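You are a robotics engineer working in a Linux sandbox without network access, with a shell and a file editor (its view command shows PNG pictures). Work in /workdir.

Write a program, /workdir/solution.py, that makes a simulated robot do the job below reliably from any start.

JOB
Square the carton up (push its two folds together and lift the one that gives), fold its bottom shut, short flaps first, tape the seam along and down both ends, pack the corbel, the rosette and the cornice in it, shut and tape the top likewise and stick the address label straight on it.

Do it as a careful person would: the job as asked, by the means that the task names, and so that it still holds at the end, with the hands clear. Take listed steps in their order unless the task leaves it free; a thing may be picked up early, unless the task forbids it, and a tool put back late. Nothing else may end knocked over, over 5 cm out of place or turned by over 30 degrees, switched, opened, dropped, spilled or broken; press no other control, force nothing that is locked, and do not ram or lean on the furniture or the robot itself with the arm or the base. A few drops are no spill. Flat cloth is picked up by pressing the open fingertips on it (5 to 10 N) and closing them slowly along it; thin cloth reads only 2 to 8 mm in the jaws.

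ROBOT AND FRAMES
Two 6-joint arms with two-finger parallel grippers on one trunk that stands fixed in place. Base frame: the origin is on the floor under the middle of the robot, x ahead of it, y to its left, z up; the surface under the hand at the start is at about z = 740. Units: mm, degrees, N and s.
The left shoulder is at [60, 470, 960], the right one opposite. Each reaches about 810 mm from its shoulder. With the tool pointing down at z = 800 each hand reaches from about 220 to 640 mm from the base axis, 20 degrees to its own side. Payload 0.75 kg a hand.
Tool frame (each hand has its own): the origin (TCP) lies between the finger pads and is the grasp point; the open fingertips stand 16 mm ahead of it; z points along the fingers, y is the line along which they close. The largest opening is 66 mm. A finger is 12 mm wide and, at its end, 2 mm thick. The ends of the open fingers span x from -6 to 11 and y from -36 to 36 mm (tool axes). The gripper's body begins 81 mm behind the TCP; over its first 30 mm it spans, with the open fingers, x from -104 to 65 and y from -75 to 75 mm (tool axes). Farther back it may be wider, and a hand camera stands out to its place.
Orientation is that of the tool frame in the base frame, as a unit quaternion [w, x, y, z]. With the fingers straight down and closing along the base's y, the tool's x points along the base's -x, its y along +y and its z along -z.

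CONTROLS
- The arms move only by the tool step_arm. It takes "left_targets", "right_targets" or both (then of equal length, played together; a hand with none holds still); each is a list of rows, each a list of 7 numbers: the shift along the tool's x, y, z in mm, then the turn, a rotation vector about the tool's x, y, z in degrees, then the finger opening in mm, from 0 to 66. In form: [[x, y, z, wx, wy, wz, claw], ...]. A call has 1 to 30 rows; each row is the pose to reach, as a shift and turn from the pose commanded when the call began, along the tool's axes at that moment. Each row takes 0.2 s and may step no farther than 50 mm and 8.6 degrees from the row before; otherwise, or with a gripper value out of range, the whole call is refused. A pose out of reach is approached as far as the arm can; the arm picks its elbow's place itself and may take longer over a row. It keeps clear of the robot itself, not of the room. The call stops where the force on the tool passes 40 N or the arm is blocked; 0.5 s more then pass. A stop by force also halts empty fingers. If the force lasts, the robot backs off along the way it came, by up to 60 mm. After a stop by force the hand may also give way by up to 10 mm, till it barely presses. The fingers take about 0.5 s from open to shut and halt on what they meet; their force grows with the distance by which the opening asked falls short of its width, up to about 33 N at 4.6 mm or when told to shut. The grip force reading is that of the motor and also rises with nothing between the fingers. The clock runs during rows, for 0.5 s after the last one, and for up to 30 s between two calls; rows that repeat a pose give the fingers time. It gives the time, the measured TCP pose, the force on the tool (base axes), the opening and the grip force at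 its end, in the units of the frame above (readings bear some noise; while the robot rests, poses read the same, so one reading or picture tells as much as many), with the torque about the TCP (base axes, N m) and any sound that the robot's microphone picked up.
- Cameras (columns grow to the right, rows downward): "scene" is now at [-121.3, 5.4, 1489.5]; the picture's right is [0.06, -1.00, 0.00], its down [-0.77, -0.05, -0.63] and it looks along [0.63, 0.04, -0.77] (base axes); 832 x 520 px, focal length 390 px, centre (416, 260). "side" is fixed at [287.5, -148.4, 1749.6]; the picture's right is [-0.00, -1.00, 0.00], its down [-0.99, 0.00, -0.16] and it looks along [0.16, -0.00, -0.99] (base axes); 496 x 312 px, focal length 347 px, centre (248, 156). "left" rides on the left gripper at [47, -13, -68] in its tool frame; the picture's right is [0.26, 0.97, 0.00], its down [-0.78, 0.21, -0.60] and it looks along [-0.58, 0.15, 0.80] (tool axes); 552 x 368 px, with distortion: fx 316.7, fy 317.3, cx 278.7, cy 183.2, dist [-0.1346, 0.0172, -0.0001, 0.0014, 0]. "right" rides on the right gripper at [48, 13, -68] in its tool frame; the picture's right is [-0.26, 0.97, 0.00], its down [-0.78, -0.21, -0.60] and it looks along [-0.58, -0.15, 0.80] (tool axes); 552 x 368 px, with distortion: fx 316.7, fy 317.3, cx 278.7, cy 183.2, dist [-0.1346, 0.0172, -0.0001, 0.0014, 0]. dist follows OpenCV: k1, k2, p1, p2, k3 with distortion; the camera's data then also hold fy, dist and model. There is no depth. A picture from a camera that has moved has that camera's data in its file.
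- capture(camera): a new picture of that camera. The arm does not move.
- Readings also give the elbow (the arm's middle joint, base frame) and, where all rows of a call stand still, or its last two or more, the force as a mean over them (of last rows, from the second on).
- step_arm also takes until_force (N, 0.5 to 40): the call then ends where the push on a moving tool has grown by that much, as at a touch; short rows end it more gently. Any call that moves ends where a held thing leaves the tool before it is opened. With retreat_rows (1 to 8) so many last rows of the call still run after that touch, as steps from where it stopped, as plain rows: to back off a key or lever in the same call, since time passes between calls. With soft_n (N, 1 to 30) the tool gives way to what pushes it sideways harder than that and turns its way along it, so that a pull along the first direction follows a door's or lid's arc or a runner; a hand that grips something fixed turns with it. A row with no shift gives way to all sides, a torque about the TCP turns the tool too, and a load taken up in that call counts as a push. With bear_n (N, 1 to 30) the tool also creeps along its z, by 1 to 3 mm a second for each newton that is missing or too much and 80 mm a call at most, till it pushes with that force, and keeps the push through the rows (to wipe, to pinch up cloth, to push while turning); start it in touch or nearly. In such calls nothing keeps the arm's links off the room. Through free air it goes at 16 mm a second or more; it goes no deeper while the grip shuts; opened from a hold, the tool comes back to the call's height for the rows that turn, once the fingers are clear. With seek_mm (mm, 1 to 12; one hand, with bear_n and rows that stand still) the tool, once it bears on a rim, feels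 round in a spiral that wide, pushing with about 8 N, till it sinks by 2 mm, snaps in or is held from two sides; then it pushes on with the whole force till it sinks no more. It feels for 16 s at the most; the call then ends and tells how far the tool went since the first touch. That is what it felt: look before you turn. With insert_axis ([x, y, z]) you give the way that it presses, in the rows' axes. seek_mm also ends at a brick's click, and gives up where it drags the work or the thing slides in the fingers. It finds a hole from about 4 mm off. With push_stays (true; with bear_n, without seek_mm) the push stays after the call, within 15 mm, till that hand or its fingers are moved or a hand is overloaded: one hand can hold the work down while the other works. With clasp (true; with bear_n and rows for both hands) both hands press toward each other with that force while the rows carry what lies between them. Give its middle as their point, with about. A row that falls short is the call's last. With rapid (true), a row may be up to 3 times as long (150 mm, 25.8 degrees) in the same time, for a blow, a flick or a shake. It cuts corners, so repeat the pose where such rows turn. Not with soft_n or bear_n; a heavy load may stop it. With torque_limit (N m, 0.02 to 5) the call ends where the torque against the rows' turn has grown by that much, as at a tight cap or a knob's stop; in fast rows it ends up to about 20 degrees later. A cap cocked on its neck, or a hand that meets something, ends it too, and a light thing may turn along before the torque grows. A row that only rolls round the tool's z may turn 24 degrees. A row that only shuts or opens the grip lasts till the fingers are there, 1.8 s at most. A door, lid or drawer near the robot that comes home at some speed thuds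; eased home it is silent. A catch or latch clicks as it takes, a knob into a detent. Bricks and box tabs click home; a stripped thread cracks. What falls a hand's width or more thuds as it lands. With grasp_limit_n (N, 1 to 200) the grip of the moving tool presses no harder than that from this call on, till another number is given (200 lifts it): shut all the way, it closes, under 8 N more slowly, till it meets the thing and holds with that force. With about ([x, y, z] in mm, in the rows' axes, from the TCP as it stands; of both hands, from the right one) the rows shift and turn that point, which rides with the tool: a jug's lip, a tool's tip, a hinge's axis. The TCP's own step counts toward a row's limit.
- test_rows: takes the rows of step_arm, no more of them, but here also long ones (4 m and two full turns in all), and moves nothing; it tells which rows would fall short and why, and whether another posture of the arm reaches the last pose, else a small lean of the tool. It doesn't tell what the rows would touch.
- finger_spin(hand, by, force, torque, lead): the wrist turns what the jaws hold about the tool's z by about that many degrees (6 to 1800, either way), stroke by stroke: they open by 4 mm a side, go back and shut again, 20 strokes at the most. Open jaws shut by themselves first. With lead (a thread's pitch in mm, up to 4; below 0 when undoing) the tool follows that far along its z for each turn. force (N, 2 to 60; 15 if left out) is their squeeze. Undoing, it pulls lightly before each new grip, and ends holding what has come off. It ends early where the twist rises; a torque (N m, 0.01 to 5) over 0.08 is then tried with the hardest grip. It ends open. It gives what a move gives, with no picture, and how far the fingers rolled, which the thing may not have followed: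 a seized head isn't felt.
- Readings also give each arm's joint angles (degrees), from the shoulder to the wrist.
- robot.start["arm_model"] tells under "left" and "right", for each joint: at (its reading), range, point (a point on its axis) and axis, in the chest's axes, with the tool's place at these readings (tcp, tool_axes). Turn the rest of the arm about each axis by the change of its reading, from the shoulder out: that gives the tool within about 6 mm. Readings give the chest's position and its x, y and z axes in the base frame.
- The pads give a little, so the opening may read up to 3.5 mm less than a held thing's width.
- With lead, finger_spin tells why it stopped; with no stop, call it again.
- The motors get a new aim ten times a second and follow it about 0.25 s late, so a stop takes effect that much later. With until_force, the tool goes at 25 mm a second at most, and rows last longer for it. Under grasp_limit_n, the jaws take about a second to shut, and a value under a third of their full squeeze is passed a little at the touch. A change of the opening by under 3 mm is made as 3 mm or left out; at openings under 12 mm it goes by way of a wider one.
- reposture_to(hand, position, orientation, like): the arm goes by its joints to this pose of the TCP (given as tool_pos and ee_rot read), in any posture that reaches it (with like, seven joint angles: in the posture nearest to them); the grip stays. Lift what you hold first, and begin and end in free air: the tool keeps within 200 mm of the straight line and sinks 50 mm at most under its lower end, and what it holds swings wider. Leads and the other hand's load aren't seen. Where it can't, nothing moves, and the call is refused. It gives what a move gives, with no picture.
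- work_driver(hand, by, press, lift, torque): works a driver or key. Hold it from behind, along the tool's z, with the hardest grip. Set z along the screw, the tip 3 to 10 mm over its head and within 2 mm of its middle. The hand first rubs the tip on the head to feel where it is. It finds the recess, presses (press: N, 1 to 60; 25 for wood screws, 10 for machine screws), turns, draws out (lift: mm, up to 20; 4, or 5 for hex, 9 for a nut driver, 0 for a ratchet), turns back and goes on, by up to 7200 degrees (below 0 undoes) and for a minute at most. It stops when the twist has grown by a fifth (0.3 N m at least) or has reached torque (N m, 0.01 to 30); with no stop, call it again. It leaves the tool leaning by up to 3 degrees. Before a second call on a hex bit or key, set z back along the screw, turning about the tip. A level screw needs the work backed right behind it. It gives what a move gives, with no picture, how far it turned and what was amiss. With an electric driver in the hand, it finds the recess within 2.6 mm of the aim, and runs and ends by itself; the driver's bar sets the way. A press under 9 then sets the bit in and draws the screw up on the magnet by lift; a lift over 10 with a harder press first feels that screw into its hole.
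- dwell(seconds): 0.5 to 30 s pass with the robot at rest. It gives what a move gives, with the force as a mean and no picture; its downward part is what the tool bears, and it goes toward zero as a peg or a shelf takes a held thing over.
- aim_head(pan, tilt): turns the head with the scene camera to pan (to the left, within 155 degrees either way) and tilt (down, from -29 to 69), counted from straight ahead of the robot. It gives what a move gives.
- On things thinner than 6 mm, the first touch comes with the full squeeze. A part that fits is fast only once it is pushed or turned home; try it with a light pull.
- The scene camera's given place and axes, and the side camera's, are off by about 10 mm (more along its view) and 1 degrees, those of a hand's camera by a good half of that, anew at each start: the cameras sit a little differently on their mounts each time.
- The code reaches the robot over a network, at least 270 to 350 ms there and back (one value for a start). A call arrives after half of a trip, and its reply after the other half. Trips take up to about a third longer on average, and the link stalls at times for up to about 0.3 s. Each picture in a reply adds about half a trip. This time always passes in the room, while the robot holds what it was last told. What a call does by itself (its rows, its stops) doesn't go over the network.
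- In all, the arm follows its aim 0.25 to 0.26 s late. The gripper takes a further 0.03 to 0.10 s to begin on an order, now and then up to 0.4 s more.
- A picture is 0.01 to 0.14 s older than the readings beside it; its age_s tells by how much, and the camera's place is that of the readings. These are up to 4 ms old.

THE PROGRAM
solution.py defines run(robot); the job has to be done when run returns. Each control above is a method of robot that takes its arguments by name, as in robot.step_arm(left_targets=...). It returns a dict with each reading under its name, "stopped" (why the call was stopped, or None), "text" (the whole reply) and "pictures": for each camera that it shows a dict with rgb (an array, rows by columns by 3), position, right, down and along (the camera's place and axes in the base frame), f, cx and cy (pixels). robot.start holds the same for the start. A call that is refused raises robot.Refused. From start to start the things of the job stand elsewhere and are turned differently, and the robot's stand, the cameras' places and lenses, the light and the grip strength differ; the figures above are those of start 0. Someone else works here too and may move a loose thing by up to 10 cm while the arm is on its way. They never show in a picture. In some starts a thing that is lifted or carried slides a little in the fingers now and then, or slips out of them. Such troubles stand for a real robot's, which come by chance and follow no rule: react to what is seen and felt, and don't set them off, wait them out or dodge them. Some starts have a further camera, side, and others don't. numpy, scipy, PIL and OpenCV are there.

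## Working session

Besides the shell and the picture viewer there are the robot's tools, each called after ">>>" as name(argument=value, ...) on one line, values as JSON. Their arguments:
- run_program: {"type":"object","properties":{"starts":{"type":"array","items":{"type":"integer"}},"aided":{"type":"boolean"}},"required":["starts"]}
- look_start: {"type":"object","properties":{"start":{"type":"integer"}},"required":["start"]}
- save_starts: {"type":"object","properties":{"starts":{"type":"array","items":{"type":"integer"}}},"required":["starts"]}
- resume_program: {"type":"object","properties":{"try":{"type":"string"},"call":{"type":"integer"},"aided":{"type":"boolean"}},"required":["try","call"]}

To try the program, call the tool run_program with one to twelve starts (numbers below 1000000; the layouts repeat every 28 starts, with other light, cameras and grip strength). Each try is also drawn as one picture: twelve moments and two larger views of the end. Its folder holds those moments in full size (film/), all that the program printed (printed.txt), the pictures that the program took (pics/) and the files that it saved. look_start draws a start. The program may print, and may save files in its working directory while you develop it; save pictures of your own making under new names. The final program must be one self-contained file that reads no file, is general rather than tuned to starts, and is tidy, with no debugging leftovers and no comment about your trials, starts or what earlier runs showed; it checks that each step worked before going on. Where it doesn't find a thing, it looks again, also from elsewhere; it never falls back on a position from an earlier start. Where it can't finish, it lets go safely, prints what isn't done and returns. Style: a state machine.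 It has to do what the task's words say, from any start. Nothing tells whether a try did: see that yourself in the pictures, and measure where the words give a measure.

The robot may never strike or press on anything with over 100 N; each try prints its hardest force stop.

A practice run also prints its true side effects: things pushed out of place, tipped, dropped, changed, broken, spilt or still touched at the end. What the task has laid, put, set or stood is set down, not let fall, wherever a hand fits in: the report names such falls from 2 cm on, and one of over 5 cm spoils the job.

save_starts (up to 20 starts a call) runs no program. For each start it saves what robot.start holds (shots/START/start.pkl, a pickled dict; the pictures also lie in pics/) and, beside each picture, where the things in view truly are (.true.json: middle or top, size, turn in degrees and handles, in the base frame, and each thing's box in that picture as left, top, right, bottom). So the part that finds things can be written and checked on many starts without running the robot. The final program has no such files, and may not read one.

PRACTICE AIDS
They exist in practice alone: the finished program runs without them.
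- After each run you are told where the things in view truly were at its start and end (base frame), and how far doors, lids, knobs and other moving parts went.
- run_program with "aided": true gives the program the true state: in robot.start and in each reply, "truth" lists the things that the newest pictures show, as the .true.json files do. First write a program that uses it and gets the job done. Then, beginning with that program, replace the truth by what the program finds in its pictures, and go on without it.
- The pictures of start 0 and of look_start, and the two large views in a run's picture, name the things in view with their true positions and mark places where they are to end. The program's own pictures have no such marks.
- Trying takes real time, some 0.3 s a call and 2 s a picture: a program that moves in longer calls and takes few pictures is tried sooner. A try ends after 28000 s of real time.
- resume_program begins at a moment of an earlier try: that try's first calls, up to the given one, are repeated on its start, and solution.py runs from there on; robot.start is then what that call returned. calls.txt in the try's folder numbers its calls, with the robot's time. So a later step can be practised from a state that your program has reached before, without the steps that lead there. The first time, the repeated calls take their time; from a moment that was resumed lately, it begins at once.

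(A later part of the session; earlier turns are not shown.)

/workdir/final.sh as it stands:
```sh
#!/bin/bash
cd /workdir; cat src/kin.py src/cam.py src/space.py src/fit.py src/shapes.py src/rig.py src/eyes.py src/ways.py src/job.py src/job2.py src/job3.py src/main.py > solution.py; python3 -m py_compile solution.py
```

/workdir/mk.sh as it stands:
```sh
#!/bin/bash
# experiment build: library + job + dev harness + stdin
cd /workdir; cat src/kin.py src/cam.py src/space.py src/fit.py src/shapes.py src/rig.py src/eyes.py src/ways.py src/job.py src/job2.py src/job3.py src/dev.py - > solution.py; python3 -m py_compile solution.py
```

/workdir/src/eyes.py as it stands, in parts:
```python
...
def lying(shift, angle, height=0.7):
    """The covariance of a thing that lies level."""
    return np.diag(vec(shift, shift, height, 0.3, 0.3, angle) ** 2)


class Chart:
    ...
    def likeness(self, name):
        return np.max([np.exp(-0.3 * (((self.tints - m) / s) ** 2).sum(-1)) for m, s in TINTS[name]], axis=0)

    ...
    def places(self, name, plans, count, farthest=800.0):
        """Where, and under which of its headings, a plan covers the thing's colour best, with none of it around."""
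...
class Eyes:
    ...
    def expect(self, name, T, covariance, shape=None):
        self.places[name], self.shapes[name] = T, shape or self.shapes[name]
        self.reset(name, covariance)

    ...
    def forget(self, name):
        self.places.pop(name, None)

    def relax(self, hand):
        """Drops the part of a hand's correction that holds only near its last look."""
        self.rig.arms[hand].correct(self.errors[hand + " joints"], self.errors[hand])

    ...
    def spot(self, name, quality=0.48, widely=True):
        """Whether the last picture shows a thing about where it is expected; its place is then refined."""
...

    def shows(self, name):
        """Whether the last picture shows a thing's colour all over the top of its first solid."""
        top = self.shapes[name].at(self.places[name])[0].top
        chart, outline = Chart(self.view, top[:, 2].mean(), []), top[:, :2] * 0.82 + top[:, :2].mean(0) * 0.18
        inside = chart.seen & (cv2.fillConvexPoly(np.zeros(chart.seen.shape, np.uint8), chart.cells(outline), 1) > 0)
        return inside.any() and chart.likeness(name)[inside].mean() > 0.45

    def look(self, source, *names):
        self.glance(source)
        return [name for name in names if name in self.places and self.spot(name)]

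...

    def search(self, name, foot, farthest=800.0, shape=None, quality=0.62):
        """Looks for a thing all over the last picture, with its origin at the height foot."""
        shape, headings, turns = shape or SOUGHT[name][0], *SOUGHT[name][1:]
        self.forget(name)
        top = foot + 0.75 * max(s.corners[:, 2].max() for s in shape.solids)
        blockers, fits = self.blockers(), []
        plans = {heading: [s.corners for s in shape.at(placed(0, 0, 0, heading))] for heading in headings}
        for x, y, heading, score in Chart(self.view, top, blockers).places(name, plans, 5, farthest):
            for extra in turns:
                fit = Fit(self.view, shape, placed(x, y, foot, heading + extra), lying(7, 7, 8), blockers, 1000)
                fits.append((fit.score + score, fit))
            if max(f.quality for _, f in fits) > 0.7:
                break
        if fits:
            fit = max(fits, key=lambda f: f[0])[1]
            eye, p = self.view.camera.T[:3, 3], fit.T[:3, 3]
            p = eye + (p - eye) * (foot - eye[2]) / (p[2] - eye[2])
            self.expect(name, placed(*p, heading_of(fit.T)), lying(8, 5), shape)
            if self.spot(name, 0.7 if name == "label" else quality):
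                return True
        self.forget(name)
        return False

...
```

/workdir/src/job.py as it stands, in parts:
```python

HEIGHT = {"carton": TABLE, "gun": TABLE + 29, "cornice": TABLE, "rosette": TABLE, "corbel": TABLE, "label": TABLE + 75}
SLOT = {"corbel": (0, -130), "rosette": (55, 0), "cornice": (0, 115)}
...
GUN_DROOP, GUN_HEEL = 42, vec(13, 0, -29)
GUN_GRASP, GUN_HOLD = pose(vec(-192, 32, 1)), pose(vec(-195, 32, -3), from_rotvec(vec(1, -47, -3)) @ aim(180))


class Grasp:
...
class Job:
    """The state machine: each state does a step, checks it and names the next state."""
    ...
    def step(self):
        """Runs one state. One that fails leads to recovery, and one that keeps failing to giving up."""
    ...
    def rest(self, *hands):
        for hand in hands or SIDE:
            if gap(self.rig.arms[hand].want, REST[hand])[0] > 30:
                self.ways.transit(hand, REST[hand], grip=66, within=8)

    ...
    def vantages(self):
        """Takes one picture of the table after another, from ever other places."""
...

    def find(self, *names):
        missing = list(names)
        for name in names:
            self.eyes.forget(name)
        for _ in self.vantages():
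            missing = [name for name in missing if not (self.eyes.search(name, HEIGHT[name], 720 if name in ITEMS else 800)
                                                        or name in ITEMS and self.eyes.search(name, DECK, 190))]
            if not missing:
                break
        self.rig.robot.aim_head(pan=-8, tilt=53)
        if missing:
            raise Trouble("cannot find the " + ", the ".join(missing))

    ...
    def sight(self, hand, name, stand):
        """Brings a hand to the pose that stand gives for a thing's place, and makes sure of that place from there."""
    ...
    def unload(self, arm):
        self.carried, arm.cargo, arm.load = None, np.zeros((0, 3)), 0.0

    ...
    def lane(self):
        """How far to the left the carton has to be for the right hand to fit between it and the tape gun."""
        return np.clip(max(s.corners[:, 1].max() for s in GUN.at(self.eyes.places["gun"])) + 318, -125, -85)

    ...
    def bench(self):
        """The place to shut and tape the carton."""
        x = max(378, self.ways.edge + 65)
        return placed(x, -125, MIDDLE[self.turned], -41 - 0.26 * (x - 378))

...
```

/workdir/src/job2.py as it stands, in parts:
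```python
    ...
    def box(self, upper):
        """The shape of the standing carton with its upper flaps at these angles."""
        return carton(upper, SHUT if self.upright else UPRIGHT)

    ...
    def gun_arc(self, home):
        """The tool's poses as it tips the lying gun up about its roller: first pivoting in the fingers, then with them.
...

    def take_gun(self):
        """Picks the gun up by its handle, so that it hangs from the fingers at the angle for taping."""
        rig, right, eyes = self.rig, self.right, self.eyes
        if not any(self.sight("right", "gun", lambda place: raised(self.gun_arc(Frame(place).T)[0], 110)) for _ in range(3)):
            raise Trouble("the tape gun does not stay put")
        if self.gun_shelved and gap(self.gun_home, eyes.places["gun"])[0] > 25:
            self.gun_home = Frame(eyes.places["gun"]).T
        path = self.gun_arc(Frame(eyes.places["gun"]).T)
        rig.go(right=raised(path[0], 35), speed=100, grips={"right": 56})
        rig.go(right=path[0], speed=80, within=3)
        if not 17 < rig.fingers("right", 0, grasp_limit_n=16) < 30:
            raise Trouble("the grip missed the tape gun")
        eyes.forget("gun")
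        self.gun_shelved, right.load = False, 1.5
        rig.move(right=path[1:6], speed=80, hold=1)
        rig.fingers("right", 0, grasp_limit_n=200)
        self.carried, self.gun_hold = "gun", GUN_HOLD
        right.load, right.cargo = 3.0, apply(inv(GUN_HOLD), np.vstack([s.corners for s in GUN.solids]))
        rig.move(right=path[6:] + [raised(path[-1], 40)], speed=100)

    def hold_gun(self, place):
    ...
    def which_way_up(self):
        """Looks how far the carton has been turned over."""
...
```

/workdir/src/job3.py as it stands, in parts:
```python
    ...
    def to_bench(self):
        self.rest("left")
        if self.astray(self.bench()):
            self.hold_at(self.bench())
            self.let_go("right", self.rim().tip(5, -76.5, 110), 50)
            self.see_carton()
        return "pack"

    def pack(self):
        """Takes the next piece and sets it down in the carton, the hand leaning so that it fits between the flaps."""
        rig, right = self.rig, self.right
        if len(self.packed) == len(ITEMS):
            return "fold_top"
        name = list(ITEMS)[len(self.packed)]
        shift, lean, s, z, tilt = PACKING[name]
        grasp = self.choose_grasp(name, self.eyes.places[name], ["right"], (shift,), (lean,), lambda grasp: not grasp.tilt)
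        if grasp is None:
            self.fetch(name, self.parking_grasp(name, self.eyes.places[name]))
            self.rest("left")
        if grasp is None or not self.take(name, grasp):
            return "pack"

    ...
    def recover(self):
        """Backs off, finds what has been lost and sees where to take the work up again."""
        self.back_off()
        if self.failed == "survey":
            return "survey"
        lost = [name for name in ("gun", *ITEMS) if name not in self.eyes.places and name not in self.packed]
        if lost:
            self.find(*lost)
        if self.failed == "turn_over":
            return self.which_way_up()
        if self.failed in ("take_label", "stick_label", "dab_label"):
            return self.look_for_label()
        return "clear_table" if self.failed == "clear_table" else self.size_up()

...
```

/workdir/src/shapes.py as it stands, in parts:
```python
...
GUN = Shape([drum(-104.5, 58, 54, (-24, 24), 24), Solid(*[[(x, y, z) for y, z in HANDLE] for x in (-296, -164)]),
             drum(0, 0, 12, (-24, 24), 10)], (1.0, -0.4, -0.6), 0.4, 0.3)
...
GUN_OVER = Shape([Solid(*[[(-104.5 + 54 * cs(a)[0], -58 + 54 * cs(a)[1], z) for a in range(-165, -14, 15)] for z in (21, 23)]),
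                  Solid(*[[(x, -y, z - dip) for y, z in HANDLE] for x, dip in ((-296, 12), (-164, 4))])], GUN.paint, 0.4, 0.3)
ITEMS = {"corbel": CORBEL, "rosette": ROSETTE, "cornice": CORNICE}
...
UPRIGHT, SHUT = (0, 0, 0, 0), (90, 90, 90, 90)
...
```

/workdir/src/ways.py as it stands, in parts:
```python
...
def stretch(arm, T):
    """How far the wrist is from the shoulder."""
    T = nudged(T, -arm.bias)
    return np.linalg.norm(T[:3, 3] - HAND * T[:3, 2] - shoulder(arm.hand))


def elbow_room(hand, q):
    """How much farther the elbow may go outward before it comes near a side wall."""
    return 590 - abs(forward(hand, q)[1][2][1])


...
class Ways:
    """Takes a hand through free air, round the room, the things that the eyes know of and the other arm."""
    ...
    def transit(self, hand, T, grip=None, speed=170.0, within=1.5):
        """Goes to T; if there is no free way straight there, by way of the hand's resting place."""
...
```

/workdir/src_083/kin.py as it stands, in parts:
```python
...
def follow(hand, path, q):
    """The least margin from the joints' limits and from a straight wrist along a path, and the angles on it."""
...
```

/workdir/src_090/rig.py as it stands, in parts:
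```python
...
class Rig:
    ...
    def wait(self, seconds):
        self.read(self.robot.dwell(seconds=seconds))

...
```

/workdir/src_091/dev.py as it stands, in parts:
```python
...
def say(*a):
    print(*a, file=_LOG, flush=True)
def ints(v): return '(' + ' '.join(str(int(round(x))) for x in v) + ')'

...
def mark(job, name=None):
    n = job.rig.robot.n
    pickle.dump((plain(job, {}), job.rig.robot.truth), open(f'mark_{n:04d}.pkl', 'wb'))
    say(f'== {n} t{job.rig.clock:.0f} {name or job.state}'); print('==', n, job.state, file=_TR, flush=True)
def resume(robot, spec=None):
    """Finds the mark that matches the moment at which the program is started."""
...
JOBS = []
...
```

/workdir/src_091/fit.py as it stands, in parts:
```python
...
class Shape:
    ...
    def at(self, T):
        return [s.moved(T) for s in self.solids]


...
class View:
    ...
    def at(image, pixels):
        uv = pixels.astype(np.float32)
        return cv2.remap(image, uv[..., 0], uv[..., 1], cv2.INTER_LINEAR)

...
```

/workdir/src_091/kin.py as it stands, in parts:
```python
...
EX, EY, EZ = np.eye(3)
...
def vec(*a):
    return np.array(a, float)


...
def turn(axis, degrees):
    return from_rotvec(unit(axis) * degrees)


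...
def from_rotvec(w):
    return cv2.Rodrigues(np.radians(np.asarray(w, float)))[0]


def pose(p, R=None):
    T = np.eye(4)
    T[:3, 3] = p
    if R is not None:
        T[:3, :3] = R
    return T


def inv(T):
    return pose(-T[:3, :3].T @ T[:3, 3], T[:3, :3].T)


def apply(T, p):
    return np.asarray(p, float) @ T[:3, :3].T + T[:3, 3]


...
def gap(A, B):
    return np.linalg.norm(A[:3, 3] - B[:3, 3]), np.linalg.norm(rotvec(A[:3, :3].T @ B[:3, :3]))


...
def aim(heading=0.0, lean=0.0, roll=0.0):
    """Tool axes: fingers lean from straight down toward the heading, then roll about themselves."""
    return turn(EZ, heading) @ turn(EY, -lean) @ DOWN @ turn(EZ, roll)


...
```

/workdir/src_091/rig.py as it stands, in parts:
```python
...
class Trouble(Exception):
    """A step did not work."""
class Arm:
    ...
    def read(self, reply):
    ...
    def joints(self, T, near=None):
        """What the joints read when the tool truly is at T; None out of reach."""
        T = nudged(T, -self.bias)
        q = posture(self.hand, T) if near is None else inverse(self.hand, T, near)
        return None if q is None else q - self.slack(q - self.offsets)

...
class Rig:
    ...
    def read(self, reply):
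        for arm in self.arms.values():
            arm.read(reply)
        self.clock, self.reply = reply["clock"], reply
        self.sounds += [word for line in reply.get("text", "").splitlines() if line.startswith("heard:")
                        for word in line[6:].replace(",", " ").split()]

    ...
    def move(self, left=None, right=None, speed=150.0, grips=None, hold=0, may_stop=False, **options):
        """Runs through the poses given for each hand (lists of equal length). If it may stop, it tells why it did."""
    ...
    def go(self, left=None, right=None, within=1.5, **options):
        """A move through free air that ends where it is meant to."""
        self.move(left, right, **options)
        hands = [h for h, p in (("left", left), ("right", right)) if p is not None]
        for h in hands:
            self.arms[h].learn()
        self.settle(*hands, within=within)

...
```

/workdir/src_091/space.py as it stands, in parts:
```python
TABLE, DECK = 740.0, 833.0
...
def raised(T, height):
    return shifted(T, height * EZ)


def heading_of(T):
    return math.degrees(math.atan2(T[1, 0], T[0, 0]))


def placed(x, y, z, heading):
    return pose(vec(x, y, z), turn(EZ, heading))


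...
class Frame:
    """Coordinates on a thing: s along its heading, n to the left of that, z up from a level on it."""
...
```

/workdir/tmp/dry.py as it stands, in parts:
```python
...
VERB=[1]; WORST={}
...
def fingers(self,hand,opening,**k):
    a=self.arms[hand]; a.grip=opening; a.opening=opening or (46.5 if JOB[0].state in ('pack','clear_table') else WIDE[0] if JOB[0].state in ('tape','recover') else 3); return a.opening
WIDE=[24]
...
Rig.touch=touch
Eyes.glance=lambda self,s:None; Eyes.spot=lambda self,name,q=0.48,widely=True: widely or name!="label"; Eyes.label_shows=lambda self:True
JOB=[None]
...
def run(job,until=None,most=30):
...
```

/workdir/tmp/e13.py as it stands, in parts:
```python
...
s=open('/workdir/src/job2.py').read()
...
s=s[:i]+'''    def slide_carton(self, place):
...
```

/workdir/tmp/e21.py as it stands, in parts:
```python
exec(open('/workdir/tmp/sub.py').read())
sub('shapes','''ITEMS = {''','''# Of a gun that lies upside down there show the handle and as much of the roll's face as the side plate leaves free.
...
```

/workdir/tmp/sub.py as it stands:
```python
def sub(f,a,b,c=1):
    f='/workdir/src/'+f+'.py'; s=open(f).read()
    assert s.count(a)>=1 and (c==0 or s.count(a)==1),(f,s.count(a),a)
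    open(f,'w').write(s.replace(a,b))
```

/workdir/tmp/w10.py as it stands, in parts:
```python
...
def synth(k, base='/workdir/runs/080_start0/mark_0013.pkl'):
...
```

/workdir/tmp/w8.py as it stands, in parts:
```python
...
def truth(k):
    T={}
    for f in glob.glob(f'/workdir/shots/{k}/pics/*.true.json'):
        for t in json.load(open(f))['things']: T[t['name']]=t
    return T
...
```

```bash
cd /workdir; cat > tmp/x16.py <<'E'
from w10 import *
def end_arc(place, side, top=50):
    return [place @ pose(GUN_HEEL + turn(EY, top * u) @ (vec(-265, 32 * side, 4.5 * side) - GUN_HEEL), turn(EY, (top-90) * u) @ aim(90 + 90 * side)) for u in np.linspace(0, 1, 6)]
for k in range(28):
    job=synth(k); R=job.right; out=[]
    for dx,h in ((0,0),(40,0),(80,0),(0,-15),(0,15)):
        p=end_arc(job.gun_home@placed(dx-140,50,0,h)@placed(140,-50,0,0),1); q=R.joints(raised(p[0],110))
        m,qs=R.follow(p+[raised(p[-1],40)],q)
        out.append(f'{m:.0f}/{max(stretch(R,T) for T in p):.0f}/{min(elbow_room("right",x) for x in qs) if m>-80 else 0:.0f}')
    print(k,ints(job.gun_home[:2,3]),round(heading_of(job.gun_home)),job.ways.edge,*out)
job=synth(0); R=job.right
for x,y,h in ((550,-284,-6),(636,-494,-36),(600,-400,20),(600,-400,-60),(500,-500,0),(700,-500,0),(450,-350,40),(600,-300,60)):
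    p=end_arc(placed(x,y,769,h),-1); m,qs=R.follow(p+[raised(p[-1],40)],R.joints(raised(p[0],110))); print(x,y,h,round(m),qs[-1])
E
cd tmp; python3 x16.py; grep -n "LIMITS\|RANGE" -m3 ../src/kin.py
```

```text
0 (590 -616) 2 240 20/333/61 19/365/61 16/398/61 1/321/77 23/354/45
1 (638 -565) 2 290 10/359/85 8/393/85 7/429/86 1/352/101 25/375/70
2 (524 -550) -2 190 4/261/102 3/293/101 2/326/100 10/259/117 13/274/87
3 (548 -591) 2 190 15/292/74 17/323/74 14/355/74 -2/282/90 18/312/59
4 (538 -565) 2 190 14/277/87 13/308/86 10/341/87 -3/269/102 16/295/71
5 (520 -533) 5 190 12/259/96 12/289/96 10/321/97 -1/252/110 14/276/81
6 (538 -565) 2 190 14/277/87 13/308/86 10/341/87 -3/269/102 16/295/71
7 (538 -565) 2 190 14/277/87 13/308/86 10/341/87 -3/269/102 16/295/71
8 (638 -565) 2 290 10/359/85 8/393/85 7/429/86 1/352/101 25/375/70
9 (538 -565) 2 190 14/277/87 13/308/86 10/341/87 -3/269/102 16/295/71
10 (540 -566) 2 190 14/279/86 13/310/86 10/343/86 -3/271/102 16/297/71
11 (538 -565) 2 190 14/277/87 13/308/86 10/341/87 -3/269/102 16/295/71
12 (540 -566) 2 190 14/279/86 13/310/86 10/343/86 -3/271/102 16/297/71
13 (538 -565) 2 190 14/277/87 13/308/86 10/341/87 -3/269/102 16/295/71
14 (619 -521) 7 290 12/338/95 10/372/97 8/407/100 -1/331/111 23/355/80
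15 (591 -566) 2 240 12/319/85 10/352/85 8/387/86 -1/312/101 21/336/70
16 (531 -531) 9 190 13/271/88 16/300/90 16/331/92 -0/260/103 15/291/73
17 (550 -497) 8 190 11/278/105 9/310/107 7/343/110 2/272/119 16/294/91
18 (538 -565) 2 190 14/277/87 13/308/86 10/341/87 -3/269/102 16/295/71
19 (520 -507) 9 190 11/257/99 14/287/101 11/318/104 -3/249/114 13/275/85
20 (538 -565) 2 190 14/277/87 13/308/86 10/341/87 -3/269/102 16/295/71
21 (523 -566) -11 190 2/266/113 1/298/110 0/332/106 13/271/112 12/272/98
22 (713 -528) 14 340 22/430/75 20/463/80 18/497/84 3/416/91 35/452/61
23 (588 -565) 2 240 12/317/86 10/350/86 8/384/86 -1/309/101 20/334/70
24 (538 -565) 2 190 14/277/87 13/308/86 10/341/87 -3/269/102 16/295/71
25 (540 -566) 2 190 14/279/86 13/310/86 10/343/86 -3/271/102 16/297/71
26 (590 -566) 2 240 12/318/85 10/352/85 9/386/86 -1/311/101 21/335/70
27 (580 -514) 13 240 18/311/86 20/341/90 17/373/94 2/298/101 20/332/72
550 -284 -6 18 [ 41. -11. 122. -40.  47.  68.]
636 -494 -36 26 [ 19.   2. 107. -41.  53.  74.]
600 -400 20 20 [-11.  -8. 118.  32.  38. -50.]
600 -400 -60 30 [ 38.  24.  74. -40.  88. 102.]
500 -500 0 7 [-21. -33. 139.  22.  38. -34.]
700 -500 0 16 [-10.   5. 103.  12.  33. -17.]
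450 -350 40 11 [-22. -24. 133.  43.  58. -81.]
600 -300 60 35 [-11.  17.  86.  42.  68. -84.]
20:LIMITS = np.array([[-175, 175], [-104, 70], [2, 178], [-175, 175], [-105, 126], [-175, 175]], float)
147:    return -90.0 if q is None else float(min((q - LIMITS[:, 0]).min(), (LIMITS[:, 1] - q).min()))
```

```bash
cd /workdir; cat > tmp/e22.py <<'E'
exec(open('/workdir/tmp/sub.py').read())
sub('eyes','''    def shows(self, name):''','''    def shows(self, name, least=0.45):''')
sub('eyes','''chart.likeness(name)[inside].mean() > 0.45''','''chart.likeness(name)[inside].mean() > least''')
sub('eyes','''    def search(self, name, foot, farthest=800.0, shape=None, quality=0.62):''','''    def search(self, name, foot, farthest=800.0, shape=None):''')
sub('eyes','''            if self.spot(name, 0.7 if name == "label" else quality):''','''            if (shape is not GUN_OVER or self.shows(name, 0.3)) and self.spot(name, 0.7 if name == "label" else 0.62):''')
sub('job','''GUN_GRASP, GUN_HOLD = pose(vec(-192, 32, 1)), pose(vec(-195, 32, -3), from_rotvec(vec(1, -47, -3)) @ aim(180))
''','''GUN_GRASP, GUN_HOLD = pose(vec(-192, 32, 1)), pose(vec(-195, 32, -3), from_rotvec(vec(1, -47, -3)) @ aim(180))
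GUN_END_HOLD = pose(vec(-265, 32, 0), turn(EY, -90) @ aim(180))
''')
sub('job','''    def find(self, *names):
        missing = list(names)
        for name in names:
            self.eyes.forget(name)
        for _ in self.vantages():
            missing = [name for name in missing if not (self.eyes.search(name, HEIGHT[name], 720 if name in ITEMS else 800)
                                                        or name in ITEMS and self.eyes.search(name, DECK, 190))]
''','''    def descry(self, name):
        """Whether the last picture shows a thing anywhere: a piece may be on the deck, a gun that has fallen upside down."""
        search = self.eyes.search
        if name in ITEMS:
            return search(name, TABLE, 720) or search(name, DECK, 190)
        return name == "gun" and not self.gun_shelved and search(name, HEIGHT[name], shape=GUN_OVER) or search(name, HEIGHT[name])

    def find(self, *names):
        missing = list(names)
        for name in names:
            self.eyes.forget(name)
        for _ in self.vantages():
            missing = [name for name in missing if not self.descry(name)]
''')
sub('job','''HEIGHT = {"carton": TABLE, "gun": TABLE + 29, "cornice": TABLE, "rosette": TABLE, "corbel": TABLE, "label": TABLE + 75}''',
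'''HEIGHT = {"carton": TABLE, "gun": TABLE + 29, "label": TABLE + 75}''')
sub('job2','''    def take_gun(self):
        """Picks the gun up by its handle, so that it hangs from the fingers at the angle for taping."""
        rig, right, eyes = self.rig, self.right, self.eyes
        if not any(self.sight("right", "gun", lambda place: raised(self.gun_arc(Frame(place).T)[0], 110)) for _ in range(3)):
            raise Trouble("the tape gun does not stay put")
        if self.gun_shelved and gap(self.gun_home, eyes.places["gun"])[0] > 25:
            self.gun_home = Frame(eyes.places["gun"]).T
        path = self.gun_arc(Frame(eyes.places["gun"]).T)
        rig.go(right=raised(path[0], 35), speed=100, grips={"right": 56})
        rig.go(right=path[0], speed=80, within=3)
        if not 17 < rig.fingers("right", 0, grasp_limit_n=16) < 30:
            raise Trouble("the grip missed the tape gun")
        eyes.forget("gun")
        self.gun_shelved, right.load = False, 1.5
        rig.move(right=path[1:6], speed=80, hold=1)
        rig.fingers("right", 0, grasp_limit_n=200)
        self.carried, self.gun_hold = "gun", GUN_HOLD
        right.load, right.cargo = 3.0, apply(inv(GUN_HOLD), np.vstack([s.corners for s in GUN.solids]))
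        rig.move(right=path[6:] + [raised(path[-1], 40)], speed=100)
''','''    def end_arc(self, place, face=1):
        """The tool's poses as it lifts the gun by the handle's end till the two are in line; face is -1 for a gun upside down."""
        def poses(askew):
            grasp = vec(-265, 32 * face, 4.5 * face)
            for u in np.linspace(0, 1, 6):
                T = pose(GUN_HEEL + turn(EY, 50 * u) @ (grasp - GUN_HEEL), turn(EY, -40 * u) @ aim(90 + 90 * face))
                yield place @ placed(0, 0, 0, askew) @ T
        for askew in (0, 5, -5, 10, -10, 15, -15) if face > 0 else (0,):
            path = list(poses(askew))
            if self.right.follow(path + [raised(path[-1], 40)], self.right.joints(raised(path[0], 110)))[0] > 4:
                return path
        raise Trouble("the tape gun is out of reach")

    def lift_gun(self, path, hold):
        """Grips the handle and follows an arc; over its first six poses the grip is so light that the gun pivots in it."""
        rig, right = self.rig, self.right
        rig.go(right=raised(path[0], 35), speed=100, grips={"right": 56})
        rig.go(right=path[0], speed=80, within=3)
        if not 17 < rig.fingers("right", 0, grasp_limit_n=16) < 30:
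            raise Trouble("the grip missed the tape gun")
        self.eyes.forget("gun")
        self.gun_shelved, right.load = False, 1.5
        rig.move(right=path[1:6], speed=80, hold=1)
        rig.fingers("right", 0, grasp_limit_n=200)
        self.carried, self.gun_hold = "gun", hold
        right.load, right.cargo = 3.0, apply(inv(hold), np.vstack([s.corners for s in GUN.solids]))
        rig.move(right=path[6:] + [raised(path[-1], 40)], speed=100)

    def take_gun(self):
        """Picks the gun up so that it hangs from the fingers at the angle for taping; one that lies upside down is first righted."""
        eyes = self.eyes
        for _ in range(5):
            over = eyes.shapes["gun"] is GUN_OVER

            def arc(place):
                return self.end_arc(Frame(place).T, -1) if over else self.gun_arc(Frame(place).T)
            if not self.sight("right", "gun", lambda place: raised(arc(place)[0], 110)):
                continue
            if self.gun_shelved and gap(self.gun_home, eyes.places["gun"])[0] > 25:
                self.gun_home = Frame(eyes.places["gun"]).T
            self.lift_gun(arc(eyes.places["gun"]), GUN_END_HOLD if over else GUN_HOLD)
            if not over:
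                return
            self.put_gun_back()
        raise Trouble("the tape gun does not stay put")
''')
sub('job2','''        self.rest("left")
        self.put_gun_back()
        return "check_tape"

    def put_gun_back(self):
        rig, right = self.rig, self.right
        self.eyes.relax("right")
        path = self.gun_arc(self.gun_home)[::-1]
        self.ways.transit("right", raised(path[0], 40), within=4)
        rig.move(right=path[:4], speed=100)
        right.load = 1.5
        rig.move(right=path[4:], speed=60, hold=1, grasp_limit_n=16)
        self.unload(right)
        rig.fingers("right", 56, grasp_limit_n=200)
        rig.go(right=raised(right.want, 110), grips={"right": 66}, within=9)
        self.eyes.expect("gun", self.gun_home, lying(8, 6))
        if not self.eyes.look("right", "gun"):
            self.find("gun")
        self.gun_shelved = gap(self.gun_home, self.eyes.places["gun"])[0] < 25
''','''        return "shelve_gun"

    def put_gun_back(self):
        """Lays the gun down in its place, right side up."""
        rig, right, by_end = self.rig, self.right, self.gun_hold is GUN_END_HOLD
        self.eyes.relax("right")
        path = (self.end_arc if by_end else self.gun_arc)(self.gun_home)[::-1]
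        self.ways.transit("right", raised(path[0], 40), within=4)
        rig.move(right=path[:-5], speed=100)
        right.load = 1.5
        rig.move(right=path[-5:], speed=60, hold=1, grasp_limit_n=16)
        self.unload(right)
        rig.fingers("right", 56, grasp_limit_n=200)
        rig.go(right=raised(right.want, 110), grips={"right": 66}, within=9)
        self.eyes.expect("gun", self.gun_home, lying(8, 6), GUN)
        if by_end or not self.eyes.look("right", "gun"):
            self.find("gun")
        self.gun_shelved = self.eyes.shapes["gun"] is GUN and gap(self.gun_home, self.eyes.places["gun"])[0] < 25

    def shelve_gun(self):
        """Puts the gun back; one that has slipped from the hand on the way is picked up again."""
        self.rest("left")
        if not self.carried and not self.gun_shelved:
            self.take_gun()
        if self.carried:
            self.put_gun_back()
        return "shelve_gun" if self.eyes.shapes["gun"] is GUN_OVER else "check_tape"
''')
sub('job3','''        if self.failed == "turn_over":
            return self.which_way_up()
''','''        if self.failed == "shelve_gun":
            return "shelve_gun"
        if self.failed == "turn_over":
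            return self.which_way_up()
''')
sub('job','''        return np.clip(max(s.corners[:, 1].max() for s in GUN.at(self.eyes.places["gun"])) + 318, -125, -85)''','''        return np.clip(max(s.corners[:, 1].max() for s in GUN.at(self.eyes.places["gun"])) + 318, -125, -85)''')
E
python3 tmp/e22.py; grep -n "HEIGHT" src/*.py | cut -c1-140
sed -i "s/JOB\[0\].state in ('tape','recover')/JOB[0].state in ('tape','recover','shelve_gun')/; s/Eyes.label_shows=lambda self:True/Eyes.shows=lambda self,*a:True/" tmp/dry.py
cat > tmp/x17.py <<'E'
from w10 import *
def find(self,*names):
    self.rest(); self.eyes.expect('gun',self.gun_home,lying(3,2),GUN)
Job.find=find
VERB[0]=int(os.environ.get('V',1))
for k,(x,y,h) in [(14,(550,-284,-6)),(26,(636,-494,-36)),(2,(600,-400,20)),(21,(500,-500,0)),(22,(700,-500,0)),(4,(560,-400,-60)),(0,(600,-500,10))]:
    job=synth(k); job.turned=0
    for n in ITEMS: job.eyes.places[n]=placed(*SLOT[n],DECK,90)
    job.eyes.expect('carton',job.bench(),lying(1,1),job.box(SHUT)); job.eyes.expect('gun',placed(x,y,769,h),lying(1,1),GUN_OVER); job.gun_shelved=False; job.state='shelve_gun'
    t=job.rig.clock; print('###',k,x,y,h); run(job,'turn_over'); print(job.state,round(job.rig.clock-t),job.gun_shelved)
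E
cd tmp; python3 x17.py; V=1 python3 w10.py done 4
```

```text
src/dev.py:43:JOB0 = [i for i, l in enumerate(_src) if l.startswith('HEIGHT = ')][0]; JOB1 = [i for i, l in enumerate(_src) if l.startswith(
src/job.py:3:HEIGHT = {"carton": TABLE, "gun": TABLE + 29, "label": TABLE + 75}
src/job.py:116:        return name == "gun" and not self.gun_shelved and search(name, HEIGHT[name], shape=GUN_OVER) or search(name, HEIGHT[n
### 14 550 -284 -6
turn_over 109 True
### 26 636 -494 -36
turn_over 107 True
### 2 600 -400 20
turn_over 111 True
### 21 500 -500 0
   ! r 3 tip (235 -532 748) st188 q4 17 m22 other772 body-6 shelve_gun:2133 take_gun:1965 lift_gun:1942
turn_over 107 True
### 22 700 -500 0
turn_over 99 True
### 4 560 -400 -60
turn_over 107 True
### 0 600 -500 10
turn_over 103 True
### 4    ! r 1 tip (293 -351 754) st217 q4 9 m29 other90 body15 lay_out:1572
   ! r 2 tip (293 -351 754) st217 q4 9 m29 other90 body15 lay_out:1572
   ! r 8 tip (297 -305 754) st244 q4 9 m29 other91 body16 lay_out:1572
   ! r 22 tip (410 -537 973) st565 q4 107 m2 other358 body157 shelve_gun:2135 put_gun_back:2117
21s
```

```bash
cd /workdir; ./mk.sh <<'E'
def run(robot):
    job=resume(robot,'087_start42'); JOBS[:]=[job]; job.failed='shelve_gun'; job.state='recover'
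    _lift,_put=Job.lift_gun,Job.put_gun_back
    def gunsay(tag):
        job.rig.look('scene'); t=job.rig.robot.truth.get('red tape gun'); say('  GUN',tag,job.rig.robot.n,t['centre'],t['yaw'],t['tilt'],t['foot_top_z'],t['handles'],t['n'],'tcp',ints(job.right.at[:3,3]),job.right.opening)
    def lift(self,*a): _lift(self,*a); gunsay('lifted')
    def put(self): _put(self); gunsay('put')
    _transit=Ways.transit
    def transit(self,hand,*a,**k):
        _transit(self,hand,*a,**k)
        if job.carried=='gun': gunsay('transit')
    Job.lift_gun,Job.put_gun_back,Ways.transit=lift,put,transit
    for _ in range(5):
        job.step(); job.rig.wait(0.5); mark(job)
        if job.state in ('turn_over','give_up','done'): break
E
```

```text
(no output)
```

>>> resume_program(try="087_start42", call=311, aided=true)

```text
start 42: the program ran to its end; ended at 797 s after 66 calls; force stops 0; side effects: cast corbel is still touched; cast rosette is still touched; cast cornice is still touched; picture: runs/092_start42/film.png
truly, at the start (base frame, mm): carton middle [454.0, -149.0, 742.0], turned -94.0 degrees; corbel middle [384.0, 20.0, 765.0], turned -176.0 degrees; carton inside top [412.0, -147.0, 818.0], turned -94.0 degrees; rosette middle [622.0, -7.0, 751.0], turned 82.0 degrees; cornice middle [457.0, 121.0, 757.0], turned 43.0 degrees; address label middle [702.0, -372.0, 815.0], turned -94.0 degrees; carton back wall middle [444.0, -299.0, 751.0], turned to 178.0 degrees (shut 90.0, open 0.0); carton back top flap middle [530.0, -305.0, 751.0], turned to 0.0 degrees (shut 90.0, open 0.0); red tape gun middle [474.0, -489.0, 769.0], turned 7.0 degrees; carton back bottom flap middle [357.0, -293.0, 751.0], turned to 0.0 degrees (shut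 90.0, open 0.0); carton front top flap middle [540.0, -155.0, 742.0], turned to 0.0 degrees (shut 90.0, open 0.0); brass wing nut middle [420.0, 228.0, 750.0], turned -90.0 degrees; label feeder middle [727.0, -374.0, 777.0], turned -94.0 degrees; carton left wall middle [456.0, -119.0, 748.0], turned to 2.0 degrees (shut 90.0, open 0.0); carton left top flap middle [538.0, -125.0, 748.0], turned to 0.0 degrees (shut 90.0, open 0.0); carton front bottom flap middle [368.0, -144.0, 742.0], turned to 0.0 degrees (shut 90.0, open 0.0)
truly, at the end (base frame, mm): carton middle [424.0, -70.0, 864.0], turned 143.0 degrees; corbel middle [2.0, -131.0, 858.0], turned 89.0 degrees; carton inside top [377.0, -131.0, 906.0], turned 143.0 degrees; rosette middle [59.0, -6.0, 844.0], turned -24.0 degrees; cornice middle [2.0, 115.0, 850.0], turned -90.0 degrees; address label middle [702.0, -372.0, 815.0], turned -94.0 degrees; cheek block middle [410.0, 360.0, 760.0], turned -90.0 degrees; cheek block middle [410.0, 298.0, 760.0], turned -90.0 degrees; red pillar middle [505.0, 360.0, 784.0], turned -90.0 degrees; green pillar middle [505.0, 300.0, 789.0], turned -90.0 degrees; red tape gun middle [480.0, -485.0, 769.0], turned 7.0 degrees; brass wing nut middle [420.0, 228.0, 750.0], turned -90.0 degrees; carton back wall middle [326.0, -188.0, 864.0], turned to 92.6 degrees (shut 90.0, open 0.0); mould slipper middle [455.0, 560.0, 800.0], turned -90.0 degrees; carton back bottom flap middle [349.0, -158.0, 912.0], turned to 90.1 degrees (shut 90.0, open 0.0); carton left bottom flap middle [430.0, -169.0, 908.0], turned to 90.4 degrees (shut 90.0, open 0.0)
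truly, parts that move: carton back wall turns from 90 (shut) to 0 (open) degrees: 178 at the start, 88.4 to 178 on the way, 92.6 at the end; carton back top flap turns from 90 (shut) to 0 (open) degrees: 0 at the start, -2.1 to 5 on the way, -0.2 at the end; carton back bottom flap turns from 90 (shut) to 0 (open) degrees: 0 at the start, -1.9 to 90.4 on the way, 90.1 at the end; carton front top flap turns from 90 (shut) to 0 (open) degrees: 0 at the start, -7.6 to 1.9 on the way, -1.6 at the end; carton left wall turns from 90 (shut) to 0 (open) degrees: 2 at the start, 2 to 91.6 on the way, 87.4 at the end; carton left top flap turns from 90 (shut) to 0 (open) degrees: 0 at the start, 0 to 0 on the way, 0 at the end; carton front bottom flap turns from 90 (shut) to 0 (open) degrees: 0 at the start, -3.1 to 90.3 on the way, 90.3 at the end; carton left bottom flap turns from 90 (shut) to 0 (open) degrees: 0 at the start, 0 to 158.9 on the way, 90.4 at the end
  626 s: recover
  647 s: shelve gun
  755 s: check tape
```

```bash
cd /workdir; cut -c1-210 runs/092_start42/log.txt; cut -c1-150 runs/092_start42/trace.txt | head -40
```

```text
resumed /workdir/runs/087_start42/mark_0311.pkl
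  318 s gun ok q0.72 n49 at(552 -287 769) h-6 tw(1 1 0 0 0 0) err(2 -5 -8) -178
== 320 t647 shelve_gun
  322 r gun ok q0.56 n115 at(556 -288 769) h-6 tw(6 0 2 0 0 0) err(221 4 -126) -122
  GUN lifted 330 [457.0, -326.0, 890.0] -8.0 112 [736.0, 1044.0] [[424.0, -304.0, 977.0]] 330 tcp (405 -304 1009) 21.9
  GUN transit 334 [535.0, -481.0, 902.0] 4.0 65 [749.0, 1055.0] [[497.0, -501.0, 987.0]] 334 tcp (476 -503 1017) 21.9
  342 s gun NO q0.39 n21 at(590 -383 769) h22 tw(0 1 0 0 0 0) err(-35 139 0) -16
  342 s gun ok q0.79 n62 at(625 -520 769) h6 tw(0 0 0 0 0 0) err(-1 1 0) -0
  GUN put 344 [480.0, -489.0, 769.0] 7.0 0 [740.0, 798.0] [[389.0, -517.0, 769.0]] 344 tcp (327 -490 1047) 65.9
  347 r gun ok q0.57 n96 at(624 -521 769) h7 tw(-1 -1 -1 0 0 0) err(-1 1 0) -0
  GUN lifted 354 [522.0, -484.0, 933.0] 2.0 71 [777.0, 1089.0] [[493.0, -502.0, 1022.0]] 354 tcp (502 -502 988) 21.6
  GUN transit 357 [517.0, -480.0, 929.0] 4.0 71 [774.0, 1085.0] [[489.0, -499.0, 1018.0]] 357 tcp (498 -499 985) 21.6
  362 r gun ok q0.58 n80 at(624 -515 769) h7 tw(4 3 -1 0 0 1) err(-1 2 0) -0
  GUN put 363 [480.0, -485.0, 769.0] 7.0 0 [740.0, 798.0] [[389.0, -514.0, 769.0]] 363 tcp (425 -507 881) 65.9
== 364 t755 check_tape
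  367 s carton ok q0.67 n128 at(373 -130 864) h-37 tw(3 3 0 0 0 0) err(-2 -1 0) -0 c(424 -70 864) y143.0 t90 L=87? b[90 90? 90? 90] t[0? -0? -2? -0?] 
  tint scene 46 48 52 55 58 61 63 65 67 68 70 73
  370 r carton ok q0.66 n114 at(377 -132 864) h-37 tw(6 -2 4 0 0 0) err(2 -3 0) -0 c(424 -70 864) y143.0 t90 L=87 b[90 90 90 90] t[0 -0? -2 -0] 
  tint right 50 51
  375 l carton NO q0.49 n87 at(377 -132 864) h-37 tw(-1 2 4 0 0 0) err(2 -3 0) -0 c(424 -70 864) y143.0 t90 L=87 b[90 90 90 90] t[0? -0 -2 -0] 
  tint left 71 46
== 377 t796 turn_over
312 recover:2468 back_off:2428 op65.9 l w(327 403 1026) e(0 0 0) P(0 0 0) F(1 0 1) o66  
313 recover:2468 back_off:2428 op49.7 r w(496 -482 986) e(0 0 0) P(0 0 0) F(-1 1 0) o50  
314 back_off:2431 withdraw:2411  r w(486 -482 1036) e(1 -1 3) P(0 0 0) F(3 0 -4) o50  
316 back_off:2432 rest:1339  r w(330 -490 1030) e(2 -1 6) P(0 0 0) F(7 -1 4) o66  
== 320 shelve_gun
321 take_gun:1961 sight:1417  r w(27 -177 -54) e(1 1 3) P(0 0 0) F(-1 2 4) o66  
323 take_gun:1965 lift_gun:1941  r w(31 -176 -129) e(3 -2 1) P(0 0 0) F(-1 2 4) o56  
324 take_gun:1965 lift_gun:1941 settled r w(31 -176 -129) e(0 0 -1) P(0 0 0) F(-2 -6 2) o56  
325 take_gun:1965 lift_gun:1942  r w(31 -176 -164) e(2 -1 0) P(0 0 0) F(-1 2 3) o56  
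326 take_gun:1965 lift_gun:1943 op21.9 r w(31 -176 -164) e(3 -2 -1) P(0 0 0) F(0 1 2) o22  
327 take_gun:1965 lift_gun:1947  r w(141 -109 44) e(-1 2 3) P(0 0 0) F(-1 -7 -4) o22  
328 take_gun:1965 lift_gun:1948 op21.6 r w(141 -109 44) e(0 2 4) P(0 0 0) F(-1 -7 -4) o22  
329 take_gun:1965 lift_gun:1951  r w(141 -109 84) e(-1 0 0) P(0 0 0) F(1 3 -9) o22  
333 take_gun:1968 put_gun_back:2117  r w(316 -222 90) e(0 -1 3) P(0 0 0) F(0 -1 0) o22  
335 take_gun:1968 put_gun_back:2118  r w(316 -222 50) e(5 2 12) P(0 0 0) F(-1 -1 9) o22  
336 take_gun:1968 put_gun_back:2120  r w(218 -316 -154) e(5 1 2) P(0 0 0) F(-5 -5 9) o22  
337 take_gun:1968 put_gun_back:2122 op55.9 r w(218 -316 -154) e(3 3 1) P(0 0 0) F(-5 -3 2) o56  
338 take_gun:1968 put_gun_back:2123  r w(218 -316 -44) e(1 1 1) P(0 0 0) F(0 0 -6) o66  
340 vantages:1349 rest:1339  r w(183 -308 118) e(0 0 2) P(0 0 0) F(6 5 4) o66  
346 take_gun:1961 sight:1417  r w(275 -264 -48) e(0 1 0) P(0 0 0) F(1 0 3) o66  
348 take_gun:1965 lift_gun:1941  r w(275 -264 -123) e(0 0 0) P(0 0 0) F(2 1 4) o56  
349 take_gun:1965 lift_gun:1942  r w(275 -264 -158) e(0 -1 0) P(0 0 0) F(2 1 3) o56  
350 take_gun:1965 lift_gun:1943 op21.9 r w(275 -264 -158) e(-2 -2 -2) P(0 0 0) F(1 0 3) o22  
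351 take_gun:1965 lift_gun:1947  r w(328 -214 -29) e(-2 0 -1) P(0 0 0) F(-10 -6 -4) o22  
352 take_gun:1965 lift_gun:1948 op21.6 r w(328 -214 -29) e(-2 0 -1) P(0 0 0) F(-7 -5 -3) o22  
353 take_gun:1965 lift_gun:1951  r w(322 -219 61) e(0 0 1) P(0 0 0) F(-9 -6 -8) o22  
355 shelve_gun:2135 put_gun_back:2117  r w(318 -220 61) e(1 1 -9) P(0 0 0) F(18 13 -2) o22  
356 shelve_gun:2135 put_gun_back:2117 settled r w(318 -220 61) e(0 0 -2) P(0 0 0) F(14 10 -5) o22  
358 shelve_gun:2135 put_gun_back:2118  r w(323 -214 -28) e(-2 0 -2) P(0 0 0) F(12 8 -7) o22  
359 shelve_gun:2135 put_gun_back:2120  r w(271 -265 -158) e(0 2 3) P(0 0 0) F(1 1 1) o22  
360 shelve_gun:2135 put_gun_back:2122 op55.9 r w(271 -265 -158) e(-1 1 2) P(0 0 0) F(-1 1 2) o56  
361 shelve_gun:2135 put_gun_back:2123  r w(271 -265 -48) e(-1 1 1) P(0 0 0) F(0 1 -5) o66  
== 364 check_tape
366 check_tape:2148 rest:1339  r w(184 -308 118) e(-1 0 1) P(0 0 0) F(6 5 3) o66  
369 check_tape:2152  r w(205 0 45) e(1 -1 4) P(0 0 0) F(1 1 4) o66  
372 check_tape:2155 rest:1339  r w(180 -313 118) e(0 0 2) P(0 0 0) F(6 4 4) o66  
373 check_tape:2152  l w(-205 0 45) e(1 1 -9) P(0 0 0) F(13 -10 2) o66  
374 check_tape:2152 settled l w(-205 0 45) e(0 0 -2) P(0 0 0) F(15 -10 2) o66  
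376 check_tape:2155 rest:1339  l w(-360 394 118) e(0 2 -1) P(0 0 0) F(7 3 4) o66  
== 377 turn_over
```

View /workdir/runs/092_start42/film.png

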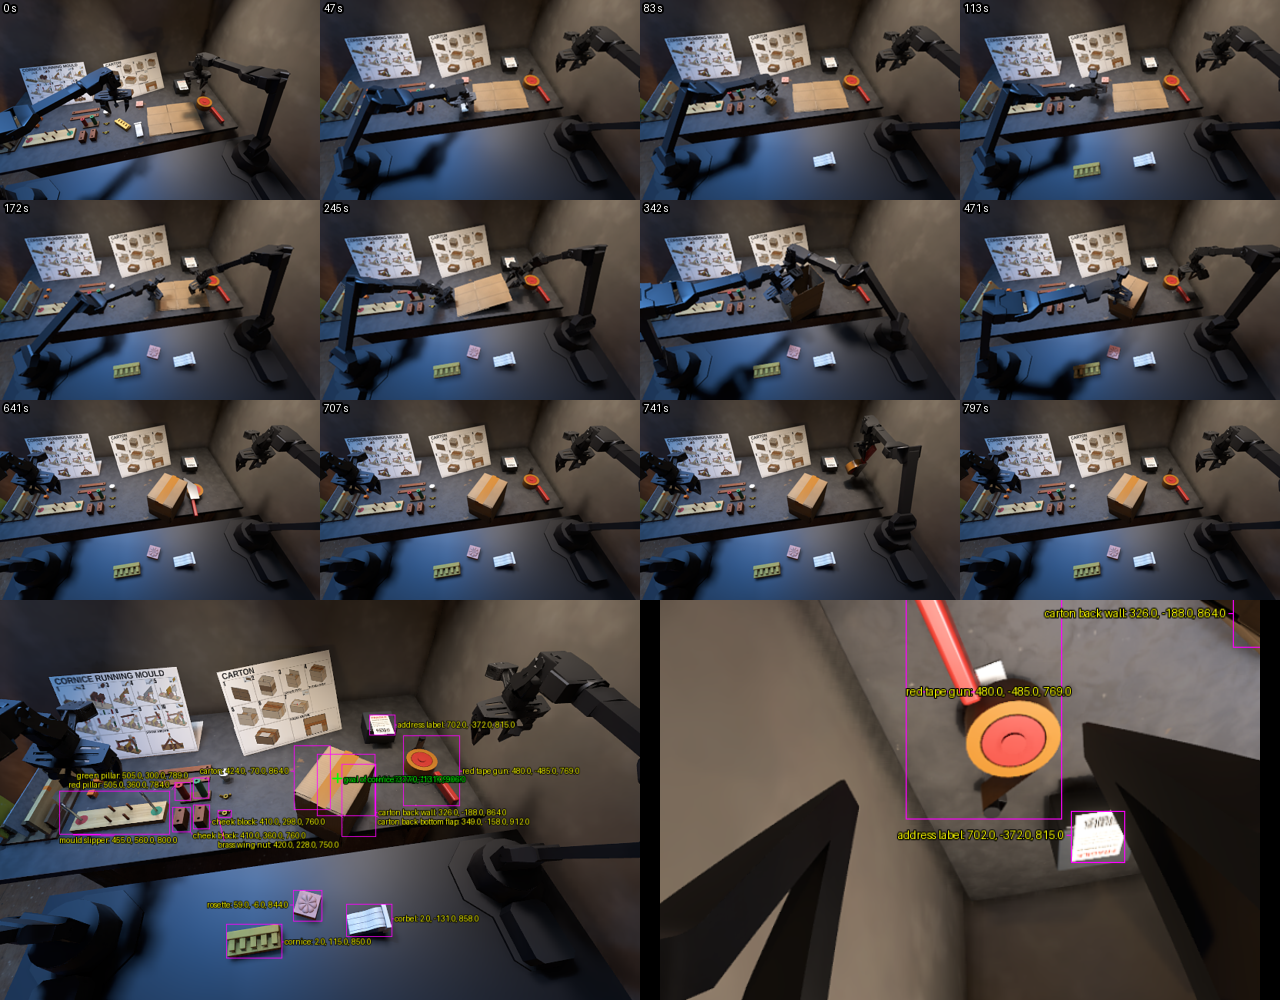

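```bash
cd /workdir; cat > tmp/e23.py <<'E'
exec(open('/workdir/tmp/sub.py').read())
sub('job2','turn(EY, 50 * u) @ (grasp - GUN_HEEL), turn(EY, -40 * u)','turn(EY, 60 * u) @ (grasp - GUN_HEEL), turn(EY, -30 * u)')
E
python3 tmp/e23.py; cd tmp; (python3 x17.py > x17.out &) ; sed -i 's/top=50/top=60/' x16.py; python3 x16.py | awk '{printf "%s | ", $0; if (NR%2==0) print ""}' | cut -c1-200; sleep 8; cat x17.out; cd ..; ./final.sh; python3 tmp/lint.py; rm -rf src_093; cp -r src src_093
```

```text
0 (590 -616) 2 240 20/411/61 19/444/61 16/478/61 1/405/77 23/421/45 | 1 (638 -565) 2 290 10/440/85 8/475/85 7/510/86 1/435/101 25/449/70 | 
2 (524 -550) -2 190 4/343/102 3/376/101 2/409/100 10/340/117 13/350/87 | 3 (548 -591) 2 190 15/371/74 17/403/74 14/436/74 -2/365/90 18/380/59 | 
4 (538 -565) 2 190 14/357/87 13/389/86 10/422/87 -3/352/102 16/366/71 | 5 (520 -533) 5 190 12/339/96 12/370/96 10/403/97 -2/334/110 14/347/81 | 
6 (538 -565) 2 190 14/357/87 13/389/86 10/422/87 -3/352/102 16/366/71 | 7 (538 -565) 2 190 14/357/87 13/389/86 10/422/87 -3/352/102 16/366/71 | 
8 (638 -565) 2 290 10/440/85 8/475/85 7/510/86 1/435/101 25/449/70 | 9 (538 -565) 2 190 14/357/87 13/389/86 10/422/87 -3/352/102 16/366/71 | 
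10 (540 -566) 2 190 14/359/86 13/391/86 10/424/86 -3/354/102 16/368/71 | 11 (538 -565) 2 190 14/357/87 13/389/86 10/422/87 -3/352/102 16/366/71 | 
12 (540 -566) 2 190 14/359/86 13/391/86 10/424/86 -3/354/102 16/368/71 | 13 (538 -565) 2 190 14/357/87 13/389/86 10/422/87 -3/352/102 16/366/71 | 
14 (619 -521) 7 290 12/419/95 10/454/97 8/489/100 -1/414/111 23/428/80 | 15 (591 -566) 2 240 12/400/85 10/434/85 8/469/86 -1/395/101 21/409/70 | 
16 (531 -531) 9 190 13/348/88 16/379/90 16/411/92 -0/342/103 15/358/73 | 17 (550 -497) 8 190 11/360/105 9/392/107 7/426/110 2/355/120 16/368/91 | 
18 (538 -565) 2 190 14/357/87 13/389/86 10/422/87 -3/352/102 16/366/71 | 19 (520 -507) 9 190 11/337/99 14/367/101 11/400/104 -3/331/114 13/345/85 | 
20 (538 -565) 2 190 14/357/87 13/389/86 10/422/87 -3/352/102 16/366/71 | 21 (523 -566) -11 190 2/348/113 1/381/110 0/415/106 13/348/118 11/353/98 | 
22 (713 -528) 14 340 22/506/75 19/540/80 15/575/84 3/499/91 35/517/61 | 23 (588 -565) 2 240 12/398/86 10/431/86 8/466/86 -1/393/101 20/406/70 | 
24 (538 -565) 2 190 14/357/87 13/389/86 10/422/87 -3/352/102 16/366/71 | 25 (540 -566) 2 190 14/359/86 13/391/86 10/424/86 -3/354/102 16/368/71 | 
26 (590 -566) 2 240 12/400/85 10/433/85 9/468/86 -1/394/101 21/408/70 | 27 (580 -514) 13 240 18/388/86 20/420/90 17/453/94 2/381/101 20/398/72 | 
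550 -284 -6 18 [ 32.  -4. 105. -22.  56.  46.] | 636 -494 -36 26 [ 10.   8.  90. -24.  62.  54.] | 
600 -400 20 20 [ -5.   1.  99.  15.  53. -31.] | 600 -400 -60 30 [ 29.  23.  69. -31.  88.  90.] | 
500 -500 0 7 [-15. -21. 121.  10.  50. -19.] | 700 -500 0 29 [ -8.  16.  79.   5.  55. -10.] | 
450 -350 40 11 [ -8. -18. 119.  26.  60. -57.] | 600 -300 60 35 [ -3.  22.  70.  28.  75. -67.] | 
undefined []
unused ['__init__', '_']
unused attrs []
long []
```

```bash
cd /workdir; sleep 5; cat tmp/x17.out; cp solution.py tmp/sol_093.py; tail -8 solution.py
```

```text
### 14 550 -284 -6
turn_over 106 True
### 26 636 -494 -36
turn_over 106 True
### 2 600 -400 20
turn_over 110 True
### 21 500 -500 0
   ! r 3 tip (235 -532 748) st188 q4 17 m22 other772 body-6 shelve_gun:2133 take_gun:1965 lift_gun:1942
turn_over 100 True
### 22 700 -500 0
turn_over 99 True
### 4 560 -400 -60
turn_over 107 True
### 0 600 -500 10
turn_over 106 True


def run(robot):
    job = Job(robot)
    while job.state != "done":
        job.step()
    for doubt in job.doubts:
        print(f"In doubt: {doubt}.")
```

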